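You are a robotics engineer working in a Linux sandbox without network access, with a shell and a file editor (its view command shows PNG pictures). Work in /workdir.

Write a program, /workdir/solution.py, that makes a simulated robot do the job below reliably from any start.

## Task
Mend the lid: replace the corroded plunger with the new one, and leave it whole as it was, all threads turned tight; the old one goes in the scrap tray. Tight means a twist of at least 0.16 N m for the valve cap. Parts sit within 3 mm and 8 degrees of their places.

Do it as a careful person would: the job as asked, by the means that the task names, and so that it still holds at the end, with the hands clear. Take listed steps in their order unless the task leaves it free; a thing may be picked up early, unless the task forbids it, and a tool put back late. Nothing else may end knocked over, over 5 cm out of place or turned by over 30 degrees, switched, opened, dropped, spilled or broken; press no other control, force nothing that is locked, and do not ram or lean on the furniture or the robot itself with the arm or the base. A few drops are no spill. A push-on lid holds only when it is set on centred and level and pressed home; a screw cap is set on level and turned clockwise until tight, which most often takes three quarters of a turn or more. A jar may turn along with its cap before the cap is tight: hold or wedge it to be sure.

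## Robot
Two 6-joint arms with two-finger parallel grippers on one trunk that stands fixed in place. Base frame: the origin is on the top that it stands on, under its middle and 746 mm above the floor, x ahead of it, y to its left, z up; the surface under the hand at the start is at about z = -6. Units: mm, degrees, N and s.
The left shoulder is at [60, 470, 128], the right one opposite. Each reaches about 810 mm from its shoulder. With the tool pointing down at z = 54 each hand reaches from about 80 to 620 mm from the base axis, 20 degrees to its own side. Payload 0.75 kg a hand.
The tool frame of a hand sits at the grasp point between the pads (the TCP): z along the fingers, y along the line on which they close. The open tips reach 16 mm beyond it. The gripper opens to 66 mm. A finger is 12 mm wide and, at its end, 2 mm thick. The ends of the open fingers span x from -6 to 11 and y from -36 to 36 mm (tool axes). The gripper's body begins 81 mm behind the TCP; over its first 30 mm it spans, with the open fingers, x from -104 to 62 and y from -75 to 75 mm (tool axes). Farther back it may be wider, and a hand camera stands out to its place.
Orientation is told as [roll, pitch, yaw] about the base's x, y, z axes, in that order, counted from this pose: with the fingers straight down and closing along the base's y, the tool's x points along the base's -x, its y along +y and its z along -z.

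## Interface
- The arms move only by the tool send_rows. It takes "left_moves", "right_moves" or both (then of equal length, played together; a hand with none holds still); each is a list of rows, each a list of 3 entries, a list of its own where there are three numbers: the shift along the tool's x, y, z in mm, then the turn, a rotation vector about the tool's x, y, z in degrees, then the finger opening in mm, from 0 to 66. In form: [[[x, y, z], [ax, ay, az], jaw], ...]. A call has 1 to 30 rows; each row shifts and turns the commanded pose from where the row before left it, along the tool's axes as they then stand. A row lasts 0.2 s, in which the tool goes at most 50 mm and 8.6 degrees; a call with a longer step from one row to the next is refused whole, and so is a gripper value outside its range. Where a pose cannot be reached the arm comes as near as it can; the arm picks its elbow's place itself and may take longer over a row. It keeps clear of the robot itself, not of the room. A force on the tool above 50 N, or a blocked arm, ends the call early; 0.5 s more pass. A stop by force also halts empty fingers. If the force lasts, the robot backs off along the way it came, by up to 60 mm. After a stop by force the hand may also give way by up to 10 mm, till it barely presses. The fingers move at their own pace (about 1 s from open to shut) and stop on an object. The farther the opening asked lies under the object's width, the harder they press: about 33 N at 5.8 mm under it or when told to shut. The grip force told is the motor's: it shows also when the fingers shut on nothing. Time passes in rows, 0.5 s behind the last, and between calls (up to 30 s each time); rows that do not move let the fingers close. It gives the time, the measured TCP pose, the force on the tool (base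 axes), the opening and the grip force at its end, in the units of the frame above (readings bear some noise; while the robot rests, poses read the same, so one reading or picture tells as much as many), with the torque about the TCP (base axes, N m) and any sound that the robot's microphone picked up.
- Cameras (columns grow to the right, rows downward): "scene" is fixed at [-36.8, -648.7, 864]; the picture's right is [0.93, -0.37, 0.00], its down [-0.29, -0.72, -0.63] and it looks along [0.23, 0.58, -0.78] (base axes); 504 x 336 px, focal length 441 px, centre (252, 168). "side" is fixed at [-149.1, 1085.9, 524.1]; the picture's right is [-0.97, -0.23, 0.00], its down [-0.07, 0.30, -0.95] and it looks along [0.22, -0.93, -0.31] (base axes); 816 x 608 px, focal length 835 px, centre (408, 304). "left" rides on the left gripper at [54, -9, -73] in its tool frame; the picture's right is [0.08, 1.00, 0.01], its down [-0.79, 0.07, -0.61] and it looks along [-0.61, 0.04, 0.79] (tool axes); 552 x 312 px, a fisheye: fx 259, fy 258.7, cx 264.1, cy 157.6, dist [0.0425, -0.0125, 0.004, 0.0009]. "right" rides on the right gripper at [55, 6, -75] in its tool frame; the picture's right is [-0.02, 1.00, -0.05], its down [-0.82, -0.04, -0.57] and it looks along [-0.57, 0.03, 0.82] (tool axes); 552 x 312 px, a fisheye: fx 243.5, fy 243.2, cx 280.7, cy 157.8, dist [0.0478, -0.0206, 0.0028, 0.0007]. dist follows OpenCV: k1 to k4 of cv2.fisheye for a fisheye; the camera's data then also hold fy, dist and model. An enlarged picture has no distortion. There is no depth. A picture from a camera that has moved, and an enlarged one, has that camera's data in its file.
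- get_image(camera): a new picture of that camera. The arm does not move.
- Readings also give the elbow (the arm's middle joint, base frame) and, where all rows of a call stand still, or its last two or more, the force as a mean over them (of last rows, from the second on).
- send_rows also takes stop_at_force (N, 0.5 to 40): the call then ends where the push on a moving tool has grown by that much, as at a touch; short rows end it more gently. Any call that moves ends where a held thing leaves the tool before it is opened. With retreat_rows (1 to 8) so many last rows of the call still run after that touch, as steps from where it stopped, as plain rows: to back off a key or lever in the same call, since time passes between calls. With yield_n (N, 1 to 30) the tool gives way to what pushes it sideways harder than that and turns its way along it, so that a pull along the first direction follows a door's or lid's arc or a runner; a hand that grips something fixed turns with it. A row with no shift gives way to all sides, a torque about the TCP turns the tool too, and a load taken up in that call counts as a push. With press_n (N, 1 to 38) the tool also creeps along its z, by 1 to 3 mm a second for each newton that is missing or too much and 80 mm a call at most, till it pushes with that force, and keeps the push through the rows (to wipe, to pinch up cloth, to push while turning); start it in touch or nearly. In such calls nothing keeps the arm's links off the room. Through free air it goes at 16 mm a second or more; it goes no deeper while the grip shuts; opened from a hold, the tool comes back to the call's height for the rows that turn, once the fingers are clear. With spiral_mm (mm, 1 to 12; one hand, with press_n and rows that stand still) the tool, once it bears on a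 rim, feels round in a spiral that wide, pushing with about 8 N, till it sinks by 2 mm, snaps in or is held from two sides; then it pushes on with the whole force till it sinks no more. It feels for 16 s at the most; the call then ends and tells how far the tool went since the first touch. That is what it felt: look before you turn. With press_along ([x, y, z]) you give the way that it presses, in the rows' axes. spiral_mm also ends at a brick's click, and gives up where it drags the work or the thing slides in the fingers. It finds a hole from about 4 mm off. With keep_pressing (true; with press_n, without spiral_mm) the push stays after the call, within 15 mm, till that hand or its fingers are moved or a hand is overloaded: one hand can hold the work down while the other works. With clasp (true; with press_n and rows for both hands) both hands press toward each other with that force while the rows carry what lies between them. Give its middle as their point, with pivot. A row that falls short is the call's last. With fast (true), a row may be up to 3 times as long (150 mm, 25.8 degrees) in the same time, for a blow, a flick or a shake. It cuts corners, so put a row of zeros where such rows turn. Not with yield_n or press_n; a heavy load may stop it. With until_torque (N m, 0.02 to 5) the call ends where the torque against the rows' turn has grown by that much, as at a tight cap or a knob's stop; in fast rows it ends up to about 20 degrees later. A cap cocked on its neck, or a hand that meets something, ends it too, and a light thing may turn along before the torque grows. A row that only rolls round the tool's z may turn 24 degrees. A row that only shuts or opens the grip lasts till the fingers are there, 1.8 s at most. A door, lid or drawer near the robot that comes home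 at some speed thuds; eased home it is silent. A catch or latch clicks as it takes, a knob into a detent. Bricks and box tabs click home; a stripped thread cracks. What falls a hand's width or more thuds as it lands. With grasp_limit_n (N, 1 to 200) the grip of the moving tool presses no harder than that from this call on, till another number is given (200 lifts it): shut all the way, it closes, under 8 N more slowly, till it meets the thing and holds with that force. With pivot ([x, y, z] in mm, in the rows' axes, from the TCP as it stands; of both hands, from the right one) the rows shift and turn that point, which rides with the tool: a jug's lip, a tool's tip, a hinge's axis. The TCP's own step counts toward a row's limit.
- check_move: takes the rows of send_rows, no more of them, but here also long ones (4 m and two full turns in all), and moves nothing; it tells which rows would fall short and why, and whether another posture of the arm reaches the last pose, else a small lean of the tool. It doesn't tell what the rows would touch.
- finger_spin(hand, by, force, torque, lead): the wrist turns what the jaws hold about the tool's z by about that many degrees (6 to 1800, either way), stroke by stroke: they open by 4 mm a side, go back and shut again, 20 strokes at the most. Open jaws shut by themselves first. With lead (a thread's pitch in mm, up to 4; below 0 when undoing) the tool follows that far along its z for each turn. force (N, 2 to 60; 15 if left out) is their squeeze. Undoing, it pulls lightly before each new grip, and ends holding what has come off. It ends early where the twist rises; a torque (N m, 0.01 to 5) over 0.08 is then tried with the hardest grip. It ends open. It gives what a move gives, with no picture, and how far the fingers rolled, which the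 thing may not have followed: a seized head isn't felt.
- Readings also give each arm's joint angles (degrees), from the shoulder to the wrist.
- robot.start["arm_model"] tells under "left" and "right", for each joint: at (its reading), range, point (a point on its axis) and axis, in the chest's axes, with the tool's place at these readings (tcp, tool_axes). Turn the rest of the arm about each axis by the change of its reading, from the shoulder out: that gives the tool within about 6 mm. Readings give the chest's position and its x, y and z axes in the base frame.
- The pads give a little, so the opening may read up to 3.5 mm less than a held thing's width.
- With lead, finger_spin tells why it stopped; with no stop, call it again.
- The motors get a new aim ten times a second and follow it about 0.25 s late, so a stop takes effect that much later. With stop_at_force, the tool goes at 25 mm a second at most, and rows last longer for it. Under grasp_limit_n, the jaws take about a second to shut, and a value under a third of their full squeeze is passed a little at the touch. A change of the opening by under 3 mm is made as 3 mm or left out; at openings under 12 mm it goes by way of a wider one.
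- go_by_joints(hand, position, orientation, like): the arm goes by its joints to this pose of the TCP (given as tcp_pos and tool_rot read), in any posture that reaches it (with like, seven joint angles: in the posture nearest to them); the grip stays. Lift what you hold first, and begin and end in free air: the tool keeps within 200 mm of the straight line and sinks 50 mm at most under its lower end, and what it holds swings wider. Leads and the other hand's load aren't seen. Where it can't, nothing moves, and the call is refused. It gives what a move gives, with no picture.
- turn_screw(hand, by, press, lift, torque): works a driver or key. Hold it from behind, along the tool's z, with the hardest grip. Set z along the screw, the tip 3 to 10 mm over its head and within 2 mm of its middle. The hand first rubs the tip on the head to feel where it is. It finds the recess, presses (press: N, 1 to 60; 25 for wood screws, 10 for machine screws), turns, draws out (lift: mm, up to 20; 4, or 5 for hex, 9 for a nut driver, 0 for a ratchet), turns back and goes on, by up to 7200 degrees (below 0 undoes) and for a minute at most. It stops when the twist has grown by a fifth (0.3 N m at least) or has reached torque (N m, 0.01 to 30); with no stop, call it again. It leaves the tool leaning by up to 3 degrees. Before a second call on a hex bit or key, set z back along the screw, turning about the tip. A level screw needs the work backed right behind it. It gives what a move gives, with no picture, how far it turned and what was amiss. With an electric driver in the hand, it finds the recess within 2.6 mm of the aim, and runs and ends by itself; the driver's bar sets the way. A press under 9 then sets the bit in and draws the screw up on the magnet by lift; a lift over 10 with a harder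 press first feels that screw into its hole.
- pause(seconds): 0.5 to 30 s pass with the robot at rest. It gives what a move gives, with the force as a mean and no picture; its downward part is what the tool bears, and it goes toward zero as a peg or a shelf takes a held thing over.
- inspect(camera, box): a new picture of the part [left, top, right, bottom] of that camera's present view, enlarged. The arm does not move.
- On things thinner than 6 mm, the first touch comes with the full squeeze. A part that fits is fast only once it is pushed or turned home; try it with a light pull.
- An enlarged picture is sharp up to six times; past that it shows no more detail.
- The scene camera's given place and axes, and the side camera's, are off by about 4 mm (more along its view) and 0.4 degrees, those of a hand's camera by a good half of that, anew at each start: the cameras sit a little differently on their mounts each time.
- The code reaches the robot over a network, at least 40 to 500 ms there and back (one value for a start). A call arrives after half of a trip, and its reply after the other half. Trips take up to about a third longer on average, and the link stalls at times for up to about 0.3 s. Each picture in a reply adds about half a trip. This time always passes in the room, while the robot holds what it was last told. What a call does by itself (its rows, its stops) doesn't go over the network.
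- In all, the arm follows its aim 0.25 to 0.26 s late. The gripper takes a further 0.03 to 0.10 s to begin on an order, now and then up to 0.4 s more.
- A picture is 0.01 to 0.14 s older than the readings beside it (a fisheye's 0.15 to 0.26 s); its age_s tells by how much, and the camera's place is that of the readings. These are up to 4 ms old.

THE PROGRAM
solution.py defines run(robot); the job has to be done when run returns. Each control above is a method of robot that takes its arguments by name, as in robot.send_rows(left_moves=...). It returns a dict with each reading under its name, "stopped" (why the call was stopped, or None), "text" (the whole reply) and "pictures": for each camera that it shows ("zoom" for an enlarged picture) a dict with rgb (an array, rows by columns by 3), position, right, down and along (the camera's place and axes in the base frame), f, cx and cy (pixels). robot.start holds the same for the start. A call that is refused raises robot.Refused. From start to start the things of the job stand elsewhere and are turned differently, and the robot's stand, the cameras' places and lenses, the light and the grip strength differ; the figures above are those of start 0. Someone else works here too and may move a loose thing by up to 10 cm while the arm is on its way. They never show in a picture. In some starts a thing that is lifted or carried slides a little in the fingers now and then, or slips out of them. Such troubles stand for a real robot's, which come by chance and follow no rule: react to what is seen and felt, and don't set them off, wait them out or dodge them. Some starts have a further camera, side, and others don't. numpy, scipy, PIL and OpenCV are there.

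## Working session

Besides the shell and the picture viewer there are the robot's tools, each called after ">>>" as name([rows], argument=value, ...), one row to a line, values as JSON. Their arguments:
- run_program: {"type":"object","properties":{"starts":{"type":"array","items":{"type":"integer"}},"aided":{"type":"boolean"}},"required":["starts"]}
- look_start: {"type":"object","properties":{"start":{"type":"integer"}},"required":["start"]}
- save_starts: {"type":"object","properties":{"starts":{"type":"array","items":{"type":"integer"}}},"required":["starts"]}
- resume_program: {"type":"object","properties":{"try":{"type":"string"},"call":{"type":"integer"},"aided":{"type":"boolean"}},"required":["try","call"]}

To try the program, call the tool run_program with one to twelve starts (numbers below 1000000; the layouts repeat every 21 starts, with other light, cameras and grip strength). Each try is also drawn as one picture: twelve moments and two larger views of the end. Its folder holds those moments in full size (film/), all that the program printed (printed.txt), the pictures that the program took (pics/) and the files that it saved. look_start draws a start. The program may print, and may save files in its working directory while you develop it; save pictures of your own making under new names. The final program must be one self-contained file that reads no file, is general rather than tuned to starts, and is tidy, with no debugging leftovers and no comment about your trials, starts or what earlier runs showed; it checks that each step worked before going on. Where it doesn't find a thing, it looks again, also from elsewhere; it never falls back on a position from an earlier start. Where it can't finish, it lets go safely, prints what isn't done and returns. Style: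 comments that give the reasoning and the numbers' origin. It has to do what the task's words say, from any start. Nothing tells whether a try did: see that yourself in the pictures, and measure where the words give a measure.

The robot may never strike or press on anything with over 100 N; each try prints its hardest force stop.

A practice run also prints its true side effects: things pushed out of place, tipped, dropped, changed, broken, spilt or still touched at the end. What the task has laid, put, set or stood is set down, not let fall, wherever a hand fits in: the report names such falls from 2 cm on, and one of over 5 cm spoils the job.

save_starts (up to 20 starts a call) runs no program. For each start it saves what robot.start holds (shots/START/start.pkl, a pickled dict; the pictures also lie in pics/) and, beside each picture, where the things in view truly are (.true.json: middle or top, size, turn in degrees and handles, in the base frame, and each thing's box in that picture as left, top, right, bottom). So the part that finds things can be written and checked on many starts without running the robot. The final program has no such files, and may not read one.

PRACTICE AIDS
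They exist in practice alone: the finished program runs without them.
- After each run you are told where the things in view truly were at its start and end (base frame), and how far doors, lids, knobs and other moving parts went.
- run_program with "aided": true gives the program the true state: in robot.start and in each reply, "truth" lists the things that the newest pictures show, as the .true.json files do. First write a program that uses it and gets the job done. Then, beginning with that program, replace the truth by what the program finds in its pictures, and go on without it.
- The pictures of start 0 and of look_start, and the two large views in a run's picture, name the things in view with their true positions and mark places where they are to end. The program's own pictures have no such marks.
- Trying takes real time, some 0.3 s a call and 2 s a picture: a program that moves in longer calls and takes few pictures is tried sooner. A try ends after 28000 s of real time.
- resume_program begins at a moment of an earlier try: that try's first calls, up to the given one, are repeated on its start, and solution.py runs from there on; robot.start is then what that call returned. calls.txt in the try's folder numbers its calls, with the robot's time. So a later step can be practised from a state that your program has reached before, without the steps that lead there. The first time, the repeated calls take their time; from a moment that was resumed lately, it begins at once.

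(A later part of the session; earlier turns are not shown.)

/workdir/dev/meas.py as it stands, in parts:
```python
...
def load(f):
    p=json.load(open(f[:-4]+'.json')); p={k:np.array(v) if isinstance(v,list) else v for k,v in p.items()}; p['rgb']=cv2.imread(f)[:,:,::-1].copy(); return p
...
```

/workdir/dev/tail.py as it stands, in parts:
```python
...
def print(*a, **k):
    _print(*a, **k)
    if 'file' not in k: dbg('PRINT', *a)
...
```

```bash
        for look in range(5):
            cost, hand, yaw, lean = self.choose_grip(part, part.pose, hands, first_look=look == 0, most=150.0)
            dbg('plan', round(cost, 1), hand and hand.hand, yaw, lean)
            if hand is None:
                part.place = LOST
                raise Trouble(f"no hand can get at the {part.name}")
            if look and hand is self.hand and abs(wrap(yaw - hand.yaw)) < 8 and lean == hand.lean:
                break
            self.use(hand).jaw = OPEN
            hand.travel(part.tcp_for(part.pose, yaw, lean) + 40 * UP, yaw, lean)
            self.spot(part)
            if part is self.old and self.in_tray(part):
                part.place = TRAY
                return
            if lean < 30:
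                self.table.see(hand.look(), hand.level, part.pose)
        across = np.ptp(part.pose.hull() @ tool_axes(yaw, lean)[:, 1])
        hand.jaw = min(max(part.opening, across + 18.0), OPEN)
        hand.settle(part.tcp_for(part.pose, yaw, lean) + (part.radius + 12) * UP, yaw, lean, within=1.0)
        self.spot(part)
        pos, lying = part.tcp_for(part.pose, yaw, lean), abs(part.pose.rot[2, 2]) < 0.7
        if norm((pos - hand.pos) * FLAT) > 8:
            raise Trouble(f"the {part.name} has moved")
        hand.settle(pos + 7 * UP, step=5.0)
        if lying and hand.lower(pos - 6 * UP):   # the fingertips have to get under its middle: feel for the table
            pos[2] = hand.pos[2] + 1.0
        hand.settle(pos, step=3.0)
        hand.grip(part.pose)
        part.place, part.pose = HELD, None
        hand.glide(hand.pos + 30 * UP, step=6.0)
        hand.check_load()

    def choose_spot(self, part, lean):
        """Where and at what yaw to put the held part down, so that it can well be taken again: (TCP, yaw, pose)."""
        hand, taker = self.hand, self.hand_for(self.destination(part))
        taker = hand if hand.serves(self.destination(part)) else taker
        spots = MIDDLE * FLAT + hand.level * UP + grid((140, 20), (340, 20), (0, 1))
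        room = np.minimum(self.table.to_thing[self.table.at(spots)], norm(spots - self.lid.pos) - 75 * self.lid.scale)
        for other in self.parts:
            if other.place == TABLE:
                room = np.minimum(room, norm(spots - other.pose.middle()) - 35)
        costs = np.maximum(50 - room, 0) / 2 + norm(spots - self.destination(part)) / 50
        lowest, choice = 60.0, None
        for spot, cost in sorted(zip(spots[room > 22], costs[room > 22]), key=lambda pair: pair[1]):
            for roll in (0, -30, 30, -60, 60, -90, 90, -120, 120, -145, 145):
                yaw = hand.azimuth(spot) - roll
                pose = hand.held.carried(0.0, tool_axes(yaw, lean))
                pos = spot - pose.middle() * FLAT - pose.hull()[:, 2].min() * UP
                total = cost + self.crowding(part, pos, yaw, lean)
                if total < lowest - 1 and hand.serves(pos, yaw, lean):
                    total += max(self.choose_grip(part, pose.nudged(pos), [(taker, 0.0)], most=8.0)[0] - 2, 0) * 4
                    if total < lowest:
                        lowest, choice = total, (pos, yaw, pose.nudged(pos))
            if cost > lowest - 1:
                break
        dbg('spot for', part.name, lowest, choice and choice[:2], lean)
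        if choice is None:
            raise Trouble(f"there is no room to put the {part.name} down")
        return choice

    def set_down(self, part):
        """Put the held part on the table: on its foot if the wrist can lean so, otherwise on its side."""
        axis = self.hand.held.rot[:, 2]
        lean = lean_for(axis) if abs(axis[1]) < 0.7 else 0.0
        if not -48 < lean < 58:
            lean = np.clip((lean + 175.0) % 180.0 - 85.0, -40.0, 50.0)
        pos, yaw, pose = self.choose_spot(part, lean)
        self.hand.travel(pos + 20 * UP, yaw, lean)
        self.let_down(part, pose.middle(), 0.0)

    def let_down(self, part, point, floor):
        """Lower the held part at point till it touches, let go, and see where it stays."""
        hand, upright = self.hand, self.hand.held.carried(0.0, self.hand.rot).rot[2, 2] > 0.9
        hand.check_load()
        lean = np.clip(lean_for(hand.held.rot[:, 2]), -48.0, 58.0) if upright and not floor else hand.lean
        pose = hand.held.carried(0.0, tool_axes(hand.yaw, lean))
        pos = (point - pose.middle()) * FLAT + (hand.level + floor - pose.hull()[:, 2].min()) * UP
        hand.settle(pos + 8 * UP, lean=lean, within=1.0, step=5.0)
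        if not hand.lower(pos - 14 * UP, step=1.5):
            raise Trouble(f"the {part.name} touches nothing where it should")
        dbg('touch', hand.pos - pos, truth=True)
        part.place, part.pose = TABLE, hand.held.carried(hand.pos, hand.rot)
        hand.release()
        hand.glide(hand.pos + 35 * UP, step=6.0)
        hand.fingers(OPEN)
        self.spot(part, floor)

    def in_tray(self, part):
        """Whether the hand's camera shows the tray's red round the part."""
        view, middle = self.hand.look(), part.pose.middle()
        tray = tray_in(view, self.hand.level, self.lid)
        tones, seen = view.tones(middle + 20 * heading(np.arange(0, 360, 10.0)))
        dbg('in tray', tray, middle, (tones[seen] @ RED > 0.37).mean(), seen.sum())
        return tray is not None and norm(tray - middle) < 75 and (tones[seen] @ RED > 0.37).sum() > 0.45 * seen.sum()

    def scrap(self, part):
        hand = self.hand
        for _ in range(4):   # the tray may have been moved: follow it till the hand is over its middle
            yaw = self.easiest_yaw(part, self.tray + 45 * UP, lambda yaw: abs(wrap(yaw - hand.yaw)) / 40)
            hand.travel(hand.over(self.tray), yaw)
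            tray = tray_in(hand.look(), hand.level, self.lid)
            dbg('tray', tray, truth=True)
            if tray is None:
                self.set_down(part)
                return self.find_tray()
            moved, self.tray = norm((tray - self.tray) * FLAT), tray
            if moved < 15:
                break
        hand.glide(self.tray + 65 * UP, step=15.0)
        self.let_down(part, self.tray, 4.0)   # the tray's floor is 4 thick
        if self.in_tray(part):
            part.place = TRAY

    def grip_on_valve(self, part, yaw):
        """Bring the open fingers round the part on the valve. Returns the part's pose."""
        hand = self.hand
        hand.jaw = part.opening if part is self.cap else OPEN
        if norm(hand.pos - self.valve(part.home + part.height)) < 15:   # they are round it already
            hand.spin(hand.roll(hand.pos, yaw) - hand.roll(hand.pos, hand.yaw))
        else:
            hand.travel(self.valve(part.home + part.height) + 40 * UP, yaw)
            self.watch_lid()
            hand.settle(self.valve(part.home + part.height) + 24 * UP, yaw, within=1.0)
        rise = self.rise_of(part, self.watch_lid())
        if rise is None:
            part.place = LOST
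            raise Trouble(f"the {part.name} is not on the valve")
        if part is self.cap:   # 1 mm off the wrist's axis, so that it turns true and is still well on the pads
            pose = self.on_valve(part, rise)
            pos = pose.at(UP * part.height) - tool_axes(yaw, 0.0) @ [1.0, 0.0, -1.0]
        else:                  # with the fingertips 4 mm above the seat, or they would take the seat
            pose = self.on_valve(part)
            pos = self.valve() - tool_axes(yaw, 0.0) @ [2.5, 0.0, TIP + 4.0]
        hand.jaw = part.opening
        hand.settle(pos, yaw, step=4.0)
        return pose

    def lifts_free(self, part):
        """Lift the gripped part by 6 mm and see that the lid stays down; if not, put it back and let go."""
        hand, pos, before = self.hand, self.hand.pos, self.valve()[2]
        hand.settle(pos + 6 * UP, within=1.0, step=2.0)
        self.watch_lid()
        if self.valve()[2] - before < 3.0:
            return True
        hand.glide(pos, step=2.0, gain=0.0)
        hand.release()
        return False

    def take_off(self, part):
        hand = self.use(self.hand_for(self.valve(), self.destination(part)))
        if part is self.cap:
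            self.unscrew()
        else:
            hand.grip(self.grip_on_valve(part, self.yaw_at_valve(part)))
            if not self.lifts_free(part):
                raise Trouble(f"the lid comes up with the {part.name}")
        part.place, part.pose = HELD, None
        hand.glide(hand.pos + (part.mouth - part.home + 4) * UP, step=3.0)
        hand.check_load()

    def lid_turned(self, before):
        """Whether the lid has gone round with the cap. If so it is turned back, and pressed harder from now on."""
        self.watch_lid()
        angle = wrap(bearing(self.lid.rot[:, 0]) - bearing(before.rot[:, 0]))
        if abs(angle) > 6:
            self.hand.spin(angle, 4.0)
            self.press = min(self.press + 6.0, 28.0)
        return abs(angle) > 6

    def unscrew(self):
        """Turn the cap off in strokes. Its thread has under three turns, so four strokes should free it."""
        hand, strokes = self.hand, 0
        for _ in range(12):
            hand.grip(self.grip_on_valve(self.cap, hand.azimuth(self.valve()) - self.SWEEP))
            hand.push(self.press)
            hand.spin(-20.0, 4.0)
            dbg('break', hand.twist, truth=True)
            if strokes or not self.lid_turned(self.lid):
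                hand.spin(20.0 - 2 * self.SWEEP, 12.0)
                strokes += 1
            dbg('stroke', strokes, hand.pos, hand.twist, hand.width, truth=True)
            hand.push(0.0)
            if strokes < 4:
                hand.release()
            elif self.lifts_free(self.cap):
                return
        raise Trouble("the valve cap does not come off")

    def put_on(self, part):
        """Lower the held part onto the valve. The camera judges its place along the tool's x least well,
        so if it lands on the rim, the next tries lie a little to either side along that axis."""
        hand, yaw = self.hand, self.yaw_at_valve(part)

        def tcp(height, aside=0.0):
            axes = tool_axes(yaw, lean_for(hand.held.rot[:, 2]))
            return self.valve(height) + aside * heading(yaw) - axes @ hand.held.pos

        hand.travel(tcp(part.mouth + 22), yaw)
        self.watch_lid()
        for aside in (0.0, 0.0, 1.8, -1.8):
            hand.settle(tcp(part.mouth + 12), yaw, lean_for(hand.held.rot[:, 2]), within=1.0)
            self.watch_lid()
            hand.check_load()
            if not self.can_deliver(part):
                return
            hand.settle(tcp(part.mouth + 5, aside), yaw, lean_for(hand.held.rot[:, 2]), within=0.5, step=3.0)
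            dbg('aligned', hand.pos - tcp(part.mouth + 5, aside), truth=True)
            hand.lower(tcp(part.home - 5, aside))
            dbg('down', hand.pos - tcp(part.home), truth=True)
            if hand.pos[2] < tcp(part.home + 7)[2]:
                break
            hand.glide(hand.pos * FLAT + tcp(part.mouth + 8) * UP, step=3.0)
        else:
            self.set_down(part)   # a new grip may sit better
            raise Trouble(f"the {part.name} does not go onto the valve")
        hand.release()
        part.place = VALVE
        hand.glide(hand.pos + 20 * UP, step=5.0)
        hand.jaw = OPEN
        hand.glide(hand.pos + 5 * UP, lean=0.0, step=2.0)
        rise = self.rise_of(part, self.watch_lid())
        if rise is None:
            part.place = LOST
            raise Trouble(f"the {part.name} did not stay on the valve")

    def twists(self, count):
        """The torque readings after each of so many small clockwise steps."""
        for _ in range(count):
            self.hand.spin(2.5, 2.0)
            yield self.hand.twist

    def tighten(self):
        """Turn the cap on in strokes till it takes the torque, and see that it is right down on its nut."""
        hand = self.use(self.hand if self.hand.serves(self.valve()) else self.hand_for(self.valve()))
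        for _ in range(10):
            pose = self.grip_on_valve(self.cap, hand.azimuth(self.valve()) + self.SWEEP)
            idle = np.mean(list(self.twists(4)))   # the wrist's own friction
            hand.grip(pose)
            lid, tight = self.lid, False
            hand.push(self.press)
            while not tight and hand.roll(hand.pos, hand.yaw) < self.SWEEP - 30:
                left = self.SWEEP - 20 - hand.roll(hand.pos, hand.yaw)
                # The stop acts 0.3 s late, which at 4 degrees a row adds about 0.15 N m.
                stopped = hand.spin(min(left, 70.0), 4.0, until_torque=0.15)
                dbg('turn', round(hand.roll(hand.pos, hand.yaw)), idle, hand.twist, stopped, hand.pos, truth=True)
                if stopped or hand.twist - idle > 0.15:
                    hand.push(self.press)
                    felt = []
                    for twist in self.twists(10):
                        felt.append(twist - idle)
                        if np.mean(felt[-2:]) > self.TIGHT:
                            break
                    # Where the pads or the lid slip first, a steady 0.22 is enough too.
                    tight = np.mean(felt[-2:]) > self.TIGHT or np.mean(felt[-5:]) > 0.22
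                    dbg('felt', np.round(felt, 2), tight, truth=True)
                    if not tight and self.lid_turned(lid):
                        break
            hand.push(0.0)
            hand.release()
            if tight:
                hand.fingers(OPEN)
                rise = self.rise_of(self.cap, self.watch_lid())
                if rise is not None and rise < 2.0:
                    self.tight = True
                    return
                self.bring(self.cap, TABLE)
                raise Trouble("the valve cap jammed before it was down")
        raise Trouble("the valve cap does not take its thread")

    def finish(self):
        """Put down what is still held and take the hands clear."""
        for part in self.parts:
            if part.place == HELD:
                with suppress(Trouble):
                    self.set_down(part)
        for hand in self.hands:
            with suppress(Trouble):
                if hand.jaw == 0:
                    hand.release()
                hand.park()


def run(robot):
    job = Job(robot)
    try:
        job.do()
        print("Done: the new plunger is in, the valve cap is tight, and the corroded plunger is in the scrap tray.")
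    except (Trouble, robot.Refused) as trouble:
        print(f"Not done: {trouble}.")
    job.finish()
    if not job.tight:
        print("; ".join(f"the {part.name} is {part.place}" for part in job.parts) + "; the cap has not been tightened.")
E
python - <<'E'
s=open('/workdir/src/10_geom.py').read()
s=s.replace("from functools","from contextlib import suppress\nfrom functools").replace('''def turn(vector)''','''class LidMoved(Trouble):
    """The lid has to be found again."""


def turn(vector)''')
open('/workdir/src/10_geom.py','w').write(s)
s=open('/workdir/src/50_bench.py').read()
s=s.replace('raise Trouble("the lid is not where','raise LidMoved("the lid is not where')
open('/workdir/src/50_bench.py','w').write(s)
s=open('/workdir/src/40_hand.py').read()
s=s.replace('''    def snap(self, point, radius):
        """A picture, enlarged round a point that is given in the tool's axes."""
''','''    def snap(self, point=None, radius=None):
        """A picture: the whole fisheye, or enlarged round a point that is given in the tool's axes."""
        if point is None:
            return self.robot.get_image(camera=self.hand)["pictures"][self.hand]
''').replace('''        if point is None:
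            return self.view_of(self.robot.get_image(camera=self.hand)["pictures"][self.hand])
        return self.view_of(self.snap((point - self.pos) @ self.rot, radius))
''','''        return self.view_of(self.snap(None if point is None else (point - self.pos) @ self.rot, radius))
''')
open('/workdir/src/40_hand.py','w').write(s)
E
cat > dev/tail.py <<'E'


import pickle as _pk, os as _os, traceback as _tb, time as _time
np.set_printoptions(precision=1, suppress=True, linewidth=220)
_G = {}
class Spy:
    def __init__(s, r):
        s.r = r; s.start = r.start; s.Refused = r.Refused; s.truth = {}; s.n = 0; s.t = 0; s.np = 0; s.fresh = False; s.log = []
        s._t(r.start)
    def _t(s, o):
        for t in o.get('truth', []) or []: s.truth[t['name']] = t
    def __getattr__(s, n):
        f = getattr(s.r, n)
        def g(**k):
            o = f(**k); s.n += 1; s._t(o); s.t = o.get('time', s.t); s.np += bool(o.get('pictures'))
            s.log.append((n, k, {a: b for a, b in o.items() if a != 'pictures'}))
            x = [l for l in o['text'].split('\n') if not l.startswith(('left_', 'right_', 'chest', 'time', 'left joints', 'right joints'))] if n == 'send_rows' else []
            if x: dbg('!!', ' / '.join(x)[:220])
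            return o
        return g
def dbg(*a, pic=None, truth=False):
    s = _G['spy']; f = _G['f']
    t = ''
    if truth and s.truth:
        T = {k: '%s%s y%d t%d' % (k, np.array(s.truth[n]['centre']).astype(int).tolist(), s.truth[n]['yaw'], s.truth[n]['tilt']) for k, n in (('L', 'aluminium cooker lid'), ('C', 'valve cap'), ('O', 'corroded plunger'), ('N', 'new plunger'), ('T', 'scrap tray')) if n in s.truth}
        t = ' '.join(v.replace(', ', ',') for k, v in T.items() if _G.get(k) != v); _G.update(T); t = t and '  T: ' + t
    print(s.n, '%.0fs' % s.t, *[round(float(x), 2) if isinstance(x, (float, np.floating)) else x for x in a], t, file=f); f.flush()
    if pic:
        v = pic[0]
        _G['pics'].append((s.n, a[0], cv2.imencode('.png', v.rgb)[1], cv2.imencode('.png', v.clear)[1], v.eye, v.axes, v.focal, v.centre, v.bend,
                           [p and (p.shape.pieces, p.shape.rings, p.shape.lines, p.pos, p.rot, p.scale) for p in pic[1:]], dict(s.truth)))
_run = run
_print = print
def print(*a, **k):
    _print(*a, **k)
    if 'file' not in k: dbg('PRINT', *a)
def run(robot):
    s = _G['spy'] = Spy(robot); _G['f'] = open('dbg.txt', 'w'); _G['pics'] = []; t = _time.process_time()
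    try: _run(s)
    except Exception: print(_tb.format_exc()[-900:])
    finally:
        dbg('END', s.np, 'pics, cpu', round(_time.process_time() - t), truth=True)
        _pk.dump(_G['pics'], open('pics.pkl', 'wb')); _pk.dump(s.log, open('calls.pkl', 'wb'))
E
cat > dev/build.sh <<'E'
#!/bin/bash
cd /workdir
if [ "$1" = final ]; then cat src/*.py | grep -v '^ *dbg(' > solution.py; else cat src/*.py $1 dev/tail.py > solution.py; fi
python -c "import ast;ast.parse(open('/workdir/solution.py').read())"; wc -l solution.py
E
chmod +x dev/build.sh; cat >> dev/off.py <<'E'
def pics(d):
    out=[]
    for n,tag,rgb,clear,eye,axes,focal,centre,bend,poses,T in pickle.load(open(d+'/pics.pkl','rb')):
        v=View(dict(rgb=cv2.imdecode(rgb,1),f=focal[0],fy=focal[1],cx=centre[0]+.5,cy=centre[1]+.5,dist=bend,model='fisheye' if bend is not None else ''),eye,axes); v.clear=cv2.imdecode(clear,0)
        out.append((n,tag,v,[p and Pose(Shape(*p[:3]),*p[3:]) for p in poses],T))
    return out
def rundir(a): return sorted(glob.glob(f'/workdir/runs/{a}' if '_' in a else f'/workdir/runs/*_start{a}'))[-1]
E
cat > dev/show.py <<'E'
# show.py start:sel[,sel] ...   sel = tag or call number
exec(open('/workdir/dev/off.py').read())
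I=[];L=[]
for a in sys.argv[1:]:
    k,sel=a.split(':'); sel=sel.split(',')
    for n,tag,v,P,T in pics(rundir(k)):
        if tag in sel or str(n) in sel or sel==['']: I.append(draw(v,*([] if 'raw' in sel else P))); L.append(f'{k} {n} {tag}')
c=min(len(I),int(np.ceil((len(I)*2)**.5))); w=min(480,1600//c); mont(I,c,'/workdir/dev/a.png',size=(w,w),labels=L); print(len(I))
E
dev/build.sh; python -m pyflakes solution.py 2>/dev/null | head
```

```text
1512 solution.py
```

>>> run_program(starts=[2], aided=true)

```text
start 2: the program ran to its end; ended at 1170 s after 819 calls; force stops 0; side effects: none; picture: runs/020_start2/film.png
truly, at the start (base frame, mm): aluminium cooker lid middle [190.0, 63.0, 14.0], turned -97.0 degrees; vent weight middle [195.0, 99.0, 30.0], turned -97.0 degrees; new plunger middle [223.0, 215.0, 7.0], turned -101.0 degrees; valve cap middle [186.0, 26.0, 37.0], turned 116.0 degrees; scrap top [67.0, -163.0, -3.0], turned -103.0 degrees; lid leaflet middle [438.0, 39.0, 135.0], turned -110.0 degrees; scrap tray middle [67.0, -163.0, 4.0], turned -103.0 degrees; lidless cooker pot middle [376.0, -412.0, 77.0], turned -80.0 degrees
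truly, at the end (base frame, mm): aluminium cooker lid middle [230.0, -389.0, 25.0], turned 76.0 degrees; vent weight middle [-1.0, -332.0, 4.0], turned -119.0 degrees; valve cap middle [229.0, -344.0, 14.0], turned -126.0 degrees; corroded plunger middle [74.0, -161.0, 11.0], turned -20.0 degrees; scrap top [67.0, -163.0, -3.0], turned -103.0 degrees; lidless cooker pot middle [376.0, -412.0, 77.0], turned -80.0 degrees; scrap tray middle [67.0, -163.0, 4.0], turned -103.0 degrees
Trying again: the valve cap is not on the valve
Trying again: the lid is not where it was
Trying again: the right hand's camera does not show the lid
Trying again: the valve cap does not go onto the valve
Trying again: the lid is not where it was
Trying again: the lid is not where it was
Not done: no camera shows the lid.
the valve cap is on the valve; the corroded plunger is in the scrap tray; the new plunger is on the valve; the cap has not been tightened.
```

```bash
cd /workdir && grep -v '!! .*stands for\|^$' runs/020_start2/dbg.txt | cut -c1-230 | head -130
```

```text
14 18s lid_from 0.86 [192.   67.4 -21. ] 1.05 
15 18s tray [  66.5 -162.2   -6. ] 
18 18s find new plunger 0.58 [216.2 216.5  -6. ] [0.74, 0.22] 
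18 18s == valve cap on the valve -> on the table 
22 27s lid_from 0.7 [176.8  64.4  -3.7] 1.03 
26 31s lid_from 0.0 [ 353.9 -364.1   19.2] 1.03 
27 31s lid_from 0.74 [184.2  66.4  -3.2] 1.03 
28 31s eye [ 0.2  1.2 -2.4] 0.79 
28 31s trued left [-3.3 -0.5  0.1] 154.01 [189.2  67.   -4. ]   T: L[190,63,14] y-97 t0 C[186,26,37] y116 t0 O[186,26,34] y-97 t0 N[223,215,7] y-101 t0 T[67,-163,4] y-103 t0
31 40s lid 0.73 [187.9  65.8  -3.1] valve [169.7  33.7  37. ] yaw -119.7 [ 0.1 -0. ] 
36 45s lid 0.75 [187.9  66.2  -3.2] valve [184.1  29.5  36.9] yaw -95.9 [0.1 0.1] 
36 45s rise valve cap 0.79 1.59 [ 0.  -0.3  2.2] 
42 54s grip 27.9 28.24 [ 0.9  0.3 33.2] [-0.  0. -1.] 
44 58s break -0.12   T: L[191,63,14] y-97 t0 C[186,26,37] y135 t0
45 58s lid 0.6 [188.3  65.9  -3. ] valve [184.9  29.1  37. ] yaw -95.4 [ 0.1 -0.1] 
46 64s stroke 1 [185.6  29.9  57.2] -0.2 27.9   T: L[191,62,14] y-97 t0 C[186,25,38] y55 t0 O[186,25,34] y-97 t0
50 71s lid 0.65 [188.9  65.   -2.9] valve [171.2  32.5  37.1] yaw -118.7 [ 0.2 -0.2] 
50 71s rise valve cap 0.17 1.21 [-0.9 -0.3  0.6] 
50 71s PRINT Trying again: the valve cap is not on the valve 
52 75s == valve cap not found -> on the table 
58 89s lid 0.69 [187.7  66.6  -3.1] valve [184.   29.8  36.9] yaw -95.6 [-0.1  0. ] 
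58 89s rise valve cap 0.92 2.46 [-0.3 -0.6  3.8] 
58 89s == valve cap on the valve -> on the table 
62 100s lid 0.8 [187.7  65.2  -3. ] valve [183.6  28.5  37. ] yaw -96.4 [ 0.1 -0. ] 
65 104s lid 0.78 [187.8  65.4  -3. ] valve [184.3  28.5  37. ] yaw -95.6 [ 0.1 -0.1] 
65 104s rise valve cap 0.86 3.0 [0. 0. 3.] 
69 110s grip 27.4 28.25 [ 0.5 -0.4 33. ] [ 0. -0. -1.] 
71 114s break -0.23   T: L[189,62,14] y-97 t0 C[184,25,39] y74 t0 O[184,25,34] y-97 t0
72 114s lid 0.48 [186.8  65.3  -2.9] valve [199.7  30.5  37. ] yaw -69.7 [ 0.1 -0.1] 
73 117s stroke 0 [183.6  28.2  56.5] 0.04 26.8   T: C[184,26,38] y53 t0
77 122s lid 0.83 [186.3  64.9  -3.1] valve [182.6  28.2  37. ] yaw -96.0 [0.2 0. ] 
80 125s lid 0.74 [186.4  65.6  -3.1] valve [180.1  29.1  37. ] yaw -99.9 [ 0.1 -0.1] 
80 125s rise valve cap 0.53 -0.26 [ 0.9  0.9 -0.2] 
83 131s grip 27.7 28.01 [ 1.2 -0.8 33.4] [ 0. -0. -1.] 
85 134s break -0.16   T: L[187,61,14] y-98 t0 C[182,25,39] y84 t0 O[182,25,34] y-98 t0
86 134s lid 0.6 [185.1  64.5  -3.1] valve [193.1  28.3  36.9] yaw -77.6 [ 0.1 -0.1] 
87 137s stroke 0 [178.7  30.7  48. ] 0.0 26.8   T: C[182,25,38] y62 t0
91 142s lid 0.82 [184.6  64.5  -3.1] valve [180.5  27.8  36.9] yaw -96.5 [0.1 0. ]   T: L[187,62,14] y-98 t0 C[182,25,39] y62 t0
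97 148s lid 0.77 [184.6  64.8  -2.9] valve [180.6  28.   37.1] yaw -96.4 [ 0.1 -0.1] 
97 148s rise valve cap 0.84 2.63 [ 0.3 -0.3  3.4] 
103 158s grip 26.8 28.21 [ 1.3 -0.1 33.2] [-0. -0. -1.] 
105 161s break -0.25   T: L[187,61,14] y-98 t0 C[182,24,39] y82 t0
106 161s lid 0.66 [184.7  64.2  -3.1] valve [180.   27.5  36.9] yaw -97.3 [ 0.1 -0.1] 
107 168s stroke 1 [180.6  32.4  39. ] -0.15 25.7   T: L[186,65,14] y-98 t0 C[181,28,40] y3 t0 O[181,28,34] y-98 t0
114 184s lid 0.77 [183.2  68.4  -3. ] valve [179.2  31.7  37.1] yaw -96.4 [0.1 0. ]   T: C[181,29,40] y3 t0 O[181,29,34] y-98 t0
117 187s lid 0.78 [183.5  68.3  -3. ] valve [179.3  31.6  37.1] yaw -96.6 [0.2 0. ] 
117 187s rise valve cap 0.92 3.83 [ 0.3 -0.3  4.6] 
123 196s grip 27.7 28.27 [ 1.5  0.5 32.3] [-0. -0. -1.] 
125 200s break -0.17   T: L[186,66,14] y-98 t0 C[181,29,40] y9 t0 O[181,30,34] y-98 t0
126 205s stroke 2 [176.9  38.6  36.9] -0.28 25.4   T: L[144,49,14] y-24 t0 C[178,34,41] y-72 t0 O[178,35,34] y-24 t0
133 222s lid 0.15 [142.9  48.1  -6.4] valve [158.7  14.6  33.6] yaw -65.6 [0.7 0.3]   T: L[139,51,14] y-23 t0 C[173,36,41] y-71 t0 O[174,36,34] y-23 t0
133 222s PRINT Trying again: the lid is not where it was 
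139 231s lid_from 0.72 [138.8  53.4  -3.5] 1.03 
139 231s == valve cap on the valve -> on the table 
142 239s lid 0.7 [136.7  52.5  -3.2] valve [171.1  38.4  36.6] yaw -22.4 [0.4 0. ] 
147 244s lid 0.69 [137.1  53.   -3.3] valve [171.6  38.8  36.5] yaw -22.5 [ 0.5 -0. ] 
147 244s rise valve cap 0.89 6.2 [0.  0.  6.2] 
153 253s grip 27.7 28.07 [-0.5 -0.3 32.7] [ 0. -0. -1.] 
155 257s break -0.13   T: L[139,50,14] y-24 t0 C[173,35,41] y-64 t0 O[173,35,34] y-24 t0
156 257s lid 0.6 [136.9  52.4  -4. ] valve [170.8  38.1  36.3] yaw -22.9 [-0.3  0.1] 
157 263s stroke 1 [171.5  41.5  46.7] -0.2 26.6   T: L[139,52,14] y-23 t0 C[172,38,41] y-144 t0
161 270s lid 0.62 [137.   55.   -3.2] valve [171.1  40.8  36.8] yaw -22.6 [0.1 0.1]   T: C[172,38,41] y-145 t0
161 270s rise valve cap 0.88 6.2 [0.  0.  6.2] 
166 277s grip 27.7 28.06 [-0.3 -0.6 33.4] [ 0.  0. -1.] 
168 281s break -0.13   T: L[138,53,14] y-24 t0 C[172,38,41] y-136 t0
169 286s stroke 2 [170.9  41.7  49.9] -0.25 26.6   T: L[138,53,14] y-23 t0 C[172,38,41] y143 t0
173 293s lid 0.64 [136.2  55.1  -3.3] valve [170.4  41.1  36.8] yaw -22.3 [-0.1  0. ] 
173 293s rise valve cap 0.88 5.46 [ 0.3 -0.6  6.2] 
179 302s grip 27.5 28.05 [ 1.5  0.1 32.8] [-0.  0. -1.] 
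181 305s break -0.2   T: L[138,56,14] y-23 t0 C[172,42,41] y152 t0
182 311s stroke 3 [168.6  49.3  37.1] -0.16 25.4   T: L[135,57,14] y-21 t0 C[169,44,41] y72 t0
189 327s lid 0.7 [128.2  60.5  -3.3] valve [163.   47.7  36.7] yaw -20.1 [ 0.1 -0.1]   T: L[131,59,14] y-21 t0 C[165,45,41] y72 t0 O[166,45,34] y-21 t0
193 331s lid 0.68 [128.9  60.6  -3.3] valve [163.8  47.8  36.5] yaw -20.1 [ 0.3 -0.1] 
193 331s rise valve cap 0.87 6.2 [0.  0.  6.2] 
201 342s grip 27.7 28.19 [ 0.2 -0.  32.7] [ 0. -0. -1.] 
203 346s break -0.23   T: C[165,46,41] y80 t0 O[165,45,34] y-21 t0
204 352s stroke 4 [164.   50.9  48.7] -0.23 26.6   T: L[131,60,14] y-21 t0 C[165,47,41] y0 t0 O[166,46,34] y-21 t0
208 356s lid 0.65 [128.8  62.3  -3.4] valve [163.6  49.5  36.6] yaw -20.4 [0.2 0. ]   T: C[166,46,47] y-1 t1
210 360s load [ 0.2  0.  32.7] -> [-5.9  0.8 25.1] [ 5.9 -0.8] 0.46 [0.1 0.2 0.2 0.2 0.4 0.3 0.4 0.4 0.3 0.2 0.1] 
210 360s == valve cap in a hand -> on the table 
210 360s spot for valve cap 2.64 (array([227.9, -61.5,  21.8]), -217.68784203377373) -5.9 
216 375s load [-5.9  0.8 25.1] -> [ 1.7 -0.1 21.3] [-1.2  0.7] 0.97 [0.2 0.2 0.3 0.3 0.4 0.5 0.6 0.4 0.4 0.3 0.2] 
226 390s touch [-0.4 -2.   2. ]   T: L[131,61,14] y-20 t0 C[224,-65,11] y68 t0 O[165,47,34] y-20 t0
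230 396s spot valve cap 0.83 [224.4 -62.3  14.5] [-0. -0.  1.] level -4.0   T: C[225,-65,10] y68 t0
230 396s == corroded plunger on the valve -> in the scrap tray 
239 415s lid_from 0.84 [146.8  60.8 -15.1] 1.03 
243 419s lid_from 0.23 [135.4  59.6  -2.4] 1.03 
244 419s lid_from 0.16 [-12.8 -16.   -9.9] 1.03 
245 419s lid_from 0.06 [ 76.6 401.6  -0.1] 1.03 
251 430s lid_from 0.81 [122.4  59.5  -1.2] 1.03 
255 437s lid_from 0.06 [ 76.7 417.4  -8.3] 1.03 
256 437s lid_from 0.24 [135.   59.5  -1.8] 1.03 
257 437s lid_from 0.19 [-17.  -12.6 -12.1] 1.03 
257 437s PRINT Trying again: the right hand's camera does not show the lid 
259 441s == corroded plunger on the valve -> in the scrap tray 
263 444s lid_from 0.83 [147.2  60.9 -15.2] 1.03 
267 449s lid_from 0.79 [141.2  61.  -14.9] 1.03 
268 449s eye [-1.6 -2.8  3.9] 0.94 
268 449s trued right [ 2.5 -0.  -0.3] 153.69 [132.8  60.8 -10. ] 
271 455s lid 0.77 [133.3  61.1  -9.8] valve [168.1  48.3  30. ] yaw -20.3 [ 0.2 -0.1] 
274 458s lid 0.76 [133.1  61.2  -9.6] valve [167.8  48.4  30.3] yaw -20.3 [ 0.2 -0. ] 
274 458s rise corroded plunger 0.67 0.62 [-0.6 -0.3 -0.2] 
282 469s grip 13.0 14.15 [ 2.  -0.7 33.9] [ 0.  0. -1.] 
285 472s lid 0.75 [132.8  61.1  -9.8] valve [167.2  48.5  30.5] yaw -20.3 [-0.3  0.3]   T: L[130,61,14] y-20 t0 O[166,47,41] y-20 t1
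287 475s load [ 2.  -0.  33.9] -> [ 2.3 -0.1 33.4] [0.  0.2] 0.73 [0.4 0.4 0.4 0.5 0.6 0.8 0.7 0.6 0.5 0.5 0.5] 
287 475s == corroded plunger in a hand -> in the scrap tray 
291 480s tray [  77.  -162.4  -10. ]   T: L[130,60,14] y-21 t0 O[64,-163,81] y-20 t0
293 482s load [ 2.3 -0.1 33.4] -> [ 2.  -0.1 33.9] [-0.   0.2] 0.76 [0.4 0.5 0.4 0.5 0.6 0.9 0.6 0.5 0.4 0.3 0.4] 
302 496s touch [0.2 0.5 0.1]   T: O[74,-161,11] y-20 t1
306 502s spot corroded plunger 0.8 [  77.8 -161.6    8.4] [-0.  0.  1.] level -10.0   T: O[74,-161,11] y-20 t0
307 502s in tray [  72.9 -157.8  -10. ] [  77.8 -161.6    8.4] 1.0 36 
307 502s == new plunger on the table -> on the valve 
307 502s plan 4.0 left 15.0 0.0 
314 517s spot new plunger 0.88 [220.  218.    9.8] [-0.  0.  1.] level -4.0 
315 517s plan 1.0 left 15.0 0.0 
317 519s spot new plunger 0.86 [220.9 217.6   9.6] [-0.  0.  1.] level -4.0 
334 541s grip 12.8 14.39 [ 1.3 -1.3 30.9] [ 0.  0. -1.] 
336 543s load [ 1.3 -0.  30.9] -> [ 1.1  0.2 30.1] [ 0.5 -0.2] 0.77 [0.4 0.4 0.5 0.5 0.6 0.8 0.6 0.6 0.3 0.3 0.2] 
336 543s == new plunger in a hand -> on the valve 
340 553s lid 0.79 [128.7  62.1  -3.5] valve [163.2  49.9  36.7] yaw -19.5 [-0.4  0.2]   T: N[167,44,66] y48 t1
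344 557s lid 0.78 [128.8  62.   -2.9] valve [163.4  49.8  37.3] yaw -19.5 [-0.3  0.2]   T: N[164,46,61] y49 t0
345 557s load [ 1.1  0.2 30.1] -> [ 1.1  0.3 30.4] [ 0.  -0.4] 0.7 [0.3 0.4 0.4 0.4 0.5 0.8 0.6 0.5 0.4 0.3 0.3] 
353 568s aligned [-1.2  1.5 -0. ]   T: N[164,48,54] y49 t0
359 576s down [ 0.6 -0.7 12.2]   T: L[131,60,14] y-21 t0 N[165,46,47] y49 t0
366 584s lid 0.76 [128.7  62.1  -3.3] valve [163.3  49.9  36.9] yaw -19.6 [-0.3  0.1]   T: N[165,46,61] y49 t0
367 584s load [ 1.1  0.3 30.4] -> [ 1.2  0.2 30.1] [ 0.2 -0.1] 0.69 [0.3 0.3 0.3 0.3 0.5 0.7 0.6 0.5 0.4 0.3 0.3] 
369 588s aligned [-0.1 -0.2  0.3]   T: N[164,46,53] y49 t0
382 606s down [ 0.8 -1.5  0.5]   T: L[131,59,14] y-21 t0 N[165,45,34] y50 t0
386 611s lid 0.73 [129.   61.   -2.8] valve [164.1  48.5  36.9] yaw -19.6 [ 0.4 -0. ] 
386 611s rise new plunger 0.73 1.33 [-0.6 -0.6  0.6] 
```

```bash
cd /workdir && cat > dev/calls.py <<'E'
import pickle,sys,glob,numpy as np
np.set_printoptions(precision=1,suppress=True)
a=sys.argv[1]; d=sorted(glob.glob(f'/workdir/runs/{a}' if '_' in a else f'/workdir/runs/*_start{a}'))[-1]
L=pickle.load(open(d+'/calls.pkl','rb'))
for r in sys.argv[2:]:
  lo,hi=map(int,r.split('-'))
  for i in range(lo,hi+1):
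    n,k,o=L[i-1]
    if n!='send_rows': continue
    h='left' if 'left_moves' in k else 'right'; m=k[h+'_moves']
    print(i,o['time'],h[0],len(m),np.sum([x[0] for x in m],0),np.sum([x[1] for x in m],0),round(m[-1][2]),'|',np.array(o[h+'_tcp_pos']),np.array(o[h+'_tool_rot']),'F',np.array(o[h+'_contact_force']),o[h+'_moment'][2],'w',o[h+'_gripper_width'],o[h+'_grasp_force'],o['stopped'] or '')
E
python dev/calls.py 2 41-48 82-88 102-109 122-126; grep -v '^$' runs/020_start2/dbg.txt | cut -c1-200 | sed -n 131,175p
```

```text
41 52.8 l 2 [-0.5  0.4 -1.3] [-0.1 -0.3 -0. ] 56 | [183.6  30.3  56.2] [  2.5  -2.  137. ] F [-0.6 -0.8  0.3] 0.1 w 56.0 0.0 
42 54.5 l 3 [0. 0. 0.] [0. 0. 0.] 0 | [183.8  30.3  56.3] [  2.6  -2.  136.8] F [ 1. -6.  0.] -0.03 w 27.9 31.7 
43 56.2 l 5 [-5.5 -2.9 19.3] [ 1.4 -2.2  0.3] 0 | [183.9  30.4  56.1] [  2.6  -2.  136.8] F [ 0.   0.3 14.9] -0.02 w 27.9 31.9 
44 58.1 l 6 [0. 0. 0.] [  0.   0. -20.] 0 | [183.6  30.1  56.2] [  1.7  -2.8 156.2] F [-2.6  6.5 14. ] -0.12 w 27.9 32.2 
46 64.3 l 24 [0. 0. 0.] [   0.    0. -280.] 0 | [185.6  29.9  57.2] [ 3.   1.3 76.3] F [-1.4  3.5 15.3] -0.2 w 27.9 32.0 
47 66.0 l 5 [  6.7  -3.6 -20.6] [1.3 2.4 0.7] 0 | [185.6  29.9  57.4] [ 3.   1.3 76.1] F [-0.6 -1.6  0.8] 0.05 w 27.9 32.6 
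48 67.7 l 3 [0. 0. 0.] [0. 0. 0.] 46 | [185.2  29.8  57.4] [ 3.1  1.4 76.2] F [-1.8  3.2 -2. ] 0.06 w 45.9 0.1 
82 128.9 l 2 [-0.4  1.1 -1.5] [-0.  -0.2  0.2] 56 | [179.6  29.4  54.6] [  2.4  -1.7 138.9] F [ 1.6 -1.8  2.6] -0.07 w 55.8 0.0 
83 130.6 l 3 [0. 0. 0.] [0. 0. 0.] 0 | [178.6  29.4  54.7] [  2.3  -1.8 138.8] F [0.6 0.3 2.8] 0.05 w 27.7 31.7 
84 132.3 l 5 [-6.4 -9.3 26.6] [ 2.3 -3.  -0.5] 0 | [178.7  29.6  51.5] [  2.1  -2.1 138.8] F [ 0.3 -3.9 22.2] -0.03 w 27.7 32.0 
85 134.3 l 6 [0. 0. 0.] [  0.   0. -20.] 0 | [177.8  29.4  48.2] [  0.9  -2.7 158.6] F [ 0.9 -4.3 18.9] -0.16 w 26.8 31.7 
87 137.0 l 6 [0. 0. 0.] [ 0.   0.  22.3] 0 | [178.7  30.7  48. ] [  1.8  -2.3 136.7] F [-1.2  3.6 18.9] 0.0 w 26.8 31.9 
88 138.8 l 5 [  7.4   6.3 -24.4] [-1.8  3.1  0. ] 0 | [178.6  30.9  48.2] [  1.8  -2.4 136.7] F [-0.2  1.8  1.6] -0.07 w 26.8 32.6 
102 155.6 l 2 [-1.2  0.7 -0.3] [-0.1 -0.4 -0.1] 56 | [180.1  28.9  57.5] [  2.2  -2.1 138. ] F [-4.2 10.6 -1. ] 0.04 w 55.8 0.1 
103 157.8 l 3 [0. 0. 0.] [0. 0. 0.] 0 | [179.7  28.7  57.5] [  2.3  -2.2 138. ] F [-2.3  7.2  0.8] 0.04 w 26.8 31.6 
104 159.5 l 5 [-11.4 -11.4  39.7] [ 3.2 -4.8 -0.5] 0 | [179.9  28.6  52.3] [  2.   -2.6 138. ] F [-1.3  0.8 28.2] -0.04 w 26.6 32.0 
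105 161.4 l 6 [0. 0. 0.] [  0.   0. -20.] 0 | [179.7  28.3  52.1] [  1.2  -3.1 157.3] F [-1.5  3.6 28. ] -0.25 w 26.6 31.9 
107 167.5 l 24 [0. 0. 0.] [   0.    0. -280.] 0 | [180.6  32.4  39. ] [ 4.  -1.  77.5] F [ 0.5  0.2 16.1] -0.15 w 25.7 32.3 
108 169.2 l 5 [ 10.5  -5.  -24.7] [1.8 3.5 0.7] 0 | [180.4  32.9  39.2] [ 4.1 -1.1 77.6] F [-2.9  7.3  1.1] 0.08 w 25.6 31.7 
109 170.8 l 3 [0. 0. 0.] [0. 0. 0.] 44 | [180.6  32.   39.1] [ 3.9 -0.9 77.6] F [ 1.5 -3.1 -0.9] 0.06 w 43.6 0.0 
122 194.2 l 2 [-2.7  2.7 -0.1] [-0.1 -0.4 -0. ] 56 | [179.   32.3  57.9] [  2.4  -1.8 136.2] F [ 0.6 -0.9 -1.9] -0.11 w 55.6 0.0 
123 196.1 l 3 [0. 0. 0.] [0. 0. 0.] 0 | [178.6  32.9  57.8] [  2.4  -2.1 136.4] F [ 0.1  1.2 -0.6] -0.01 w 27.7 32.0 
124 197.8 l 5 [-12.4 -12.1  43.8] [ 3.4 -5.5 -0.4] 0 | [178.2  33.4  48. ] [  1.9  -2.9 136.5] F [-0.7 -2.7 23.1] -0.04 w 27.0 32.2 
125 199.8 l 6 [0. 0. 0.] [  0.   0. -20.] 0 | [177.5  33.8  45.9] [  0.6  -3.5 156.1] F [-1.7  2.9 20.6] -0.17 w 27.2 32.5 
126 205.3 l 24 [0. 0. 0.] [   0.    0. -280.] 0 | [176.9  38.6  36.9] [ 4.3 -1.4 76. ] F [ 0.1 -1.7 14.7] -0.28 w 25.4 32.0 
386 611s == valve cap on the table -> on the valve 
386 611s plan 2.3 right 0.0 0.0 
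394 629s spot valve cap 0.91 [226.6 -65.6   8.5] [-0.  0.  1.] level -10.0 
395 629s plan 2.3 right 0.0 0.0 
397 632s spot valve cap 0.94 [226.6 -65.8   8.5] [0. 0. 1.] level -10.0 
410 648s grip 27.0 27.76 [ 2.8  0.  30.8] [-0.  0. -1.] 
412 650s load [ 2.8 -0.  30.8] -> [ 3.2 -0.1 30.8] [-0.2  0.2] 0.94 [0.2 0.3 0.4 0.4 0.6 0.9 0.5 0.4 0.3 0.2 0.1] 
412 650s == valve cap in a hand -> on the valve 
416 659s lid 0.84 [133.2  59.6 -10.1] valve [167.9  46.3  29.6] yaw -21.0 [ 0.4 -0.1]   T: C[162,49,96] y-131 t1
425 669s lid 0.85 [133.2  59.6 -10.3] valve [168.   46.1  29.3] yaw -21.2 [ 0.5 -0.3]   T: C[167,46,76] y-131 t0
426 669s load [ 3.2 -0.1 30.8] -> [ 3.1 -0.1 30.9] [-0.2  0.4] 0.89 [0.2 0.3 0.3 0.4 0.6 0.9 0.5 0.4 0.3 0.1 0.1] 
434 680s aligned [-0.3  0.2 -0.2]   T: C[165,45,68] y-131 t0
438 686s down [-0.  -0.3 30.4]   T: C[165,45,65] y-131 t0
446 694s lid 0.85 [133.4  59.5 -10. ] valve [168.2  46.   29.7] yaw -21.2 [ 0.5 -0.2]   T: C[165,44,76] y-131 t0
447 694s load [ 3.1 -0.1 30.9] -> [ 3.1 -0.1 31. ] [-0.2  0.4] 0.91 [0.2 0.2 0.3 0.3 0.5 0.9 0.5 0.4 0.3 0.1 0.1] 
455 705s aligned [-0.4 -0.2  0.2]   T: C[165,45,69] y-131 t0
460 712s down [ 0.5  0.8 28.8]   T: C[166,46,64] y-131 t1
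465 717s lid 0.83 [133.3  59.4 -10.2] valve [168.1  46.   29.4] yaw -21.1 [ 0.5 -0.2]   T: C[166,45,76] y-131 t0
466 717s load [ 3.1 -0.1 31. ] -> [ 3.2 -0.1 30.9] [-0.2  0.3] 0.92 [0.2 0.2 0.3 0.3 0.5 0.9 0.5 0.4 0.3 0.1 0.1] 
474 728s aligned [ 0.  -1.8 -1.4]   T: C[164,44,67] y-131 t0
478 734s down [-1.1  2.1 28.5]   T: C[164,48,63] y-131 t1 N[165,46,34] y50 t0
488 744s lid 0.84 [133.3  59.8 -10.3] valve [168.   46.3  29.3] yaw -21.2 [ 0.5 -0.2]   T: C[166,46,75] y-131 t1
489 744s load [ 3.2 -0.1 30.9] -> [ 3.2 -0.1 30.9] [-0.2  0.3] 0.93 [0.2 0.2 0.3 0.4 0.5 1.  0.5 0.4 0.3 0.1 0.1] 
497 756s aligned [ 0.1 -1.  -0.7]   T: C[168,44,68] y-131 t0
502 763s down [ 0.8 -0.1 28.1]   T: C[166,46,63] y-131 t1 N[166,46,34] y50 t0
503 764s spot for valve cap 2.18 (array([246.2, -17.2,  21. ]), 67.63011189052496) 0.19 
509 773s load [ 3.2 -0.1 30.9] -> [ 3.2 -0.1 30.8] [-0.1  0.1] 0.94 [0.2 0.3 0.3 0.4 0.5 1.  0.5 0.4 0.3 0.1 0.1] 
521 790s touch [-1.2  0.2  1.1]   T: C[242,-19,10] y137 t0
525 795s spot valve cap 0.84 [243.5 -19.7   8.3] [-0.  0.  1.] level -10.0 
525 795s PRINT Trying again: the valve cap does not go onto the valve 
527 799s == valve cap on the table -> on the valve 
527 799s plan 5.1 right 75.0 0.0 
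529 801s spot valve cap 0.88 [243.9 -19.9   8.4] [-0.  0.  1.] level -10.0 
530 801s plan 2.1 right 75.0 0.0 
536 807s spot valve cap 0.86 [243.6 -19.8   8.4] [-0.  0.  1.] level -10.0 
553 829s grip 27.5 28.07 [ 3.1  0.1 32.2] [-0. -0. -1.] 
555 831s load [ 3.1  0.  32.2] -> [ 3.4 -0.1 32.5] [-0.2  0.3] 0.95 [0.3 0.3 0.3 0.4 0.6 0.9 0.5 0.4 0.3 0.1 0.1] 
555 831s == valve cap in a hand -> on the valve 
559 837s lid 0.86 [133.3  59.9  -9.8] valve [168.1  46.5  29.8] yaw -21.1 [ 0.5 -0.2]   T: C[167,47,88] y-138 t1
568 847s lid 0.84 [133.1  59.4 -10.2] valve [167.9  46.   29.5] yaw -21.1 [ 0.5 -0.2]   T: C[165,46,75] y-138 t0
569 847s load [ 3.4 -0.1 32.5] -> [ 3.4 -0.1 32.7] [-0.4  0.3] 0.9 [0.2 0.2 0.4 0.4 0.6 0.9 0.5 0.4 0.2 0.1 0.1] 
577 857s aligned [ 0.6 -0.4 -0.6]   T: C[166,44,68] y-138 t0
580 862s down [-1.2  1.2 31.6]   T: C[164,46,66] y-138 t1
585 866s lid 0.82 [133.5  59.5 -10.3] valve [168.3  46.1  29.3] yaw -21.1 [ 0.5 -0.2]   T: C[166,45,76] y-138 t0
586 866s load [ 3.4 -0.1 32.7] -> [ 3.4 -0.1 32.6] [-0.4  0.3] 0.91 [0.2 0.2 0.3 0.4 0.6 1.  0.5 0.4 0.2 0.1 0.1] 
```

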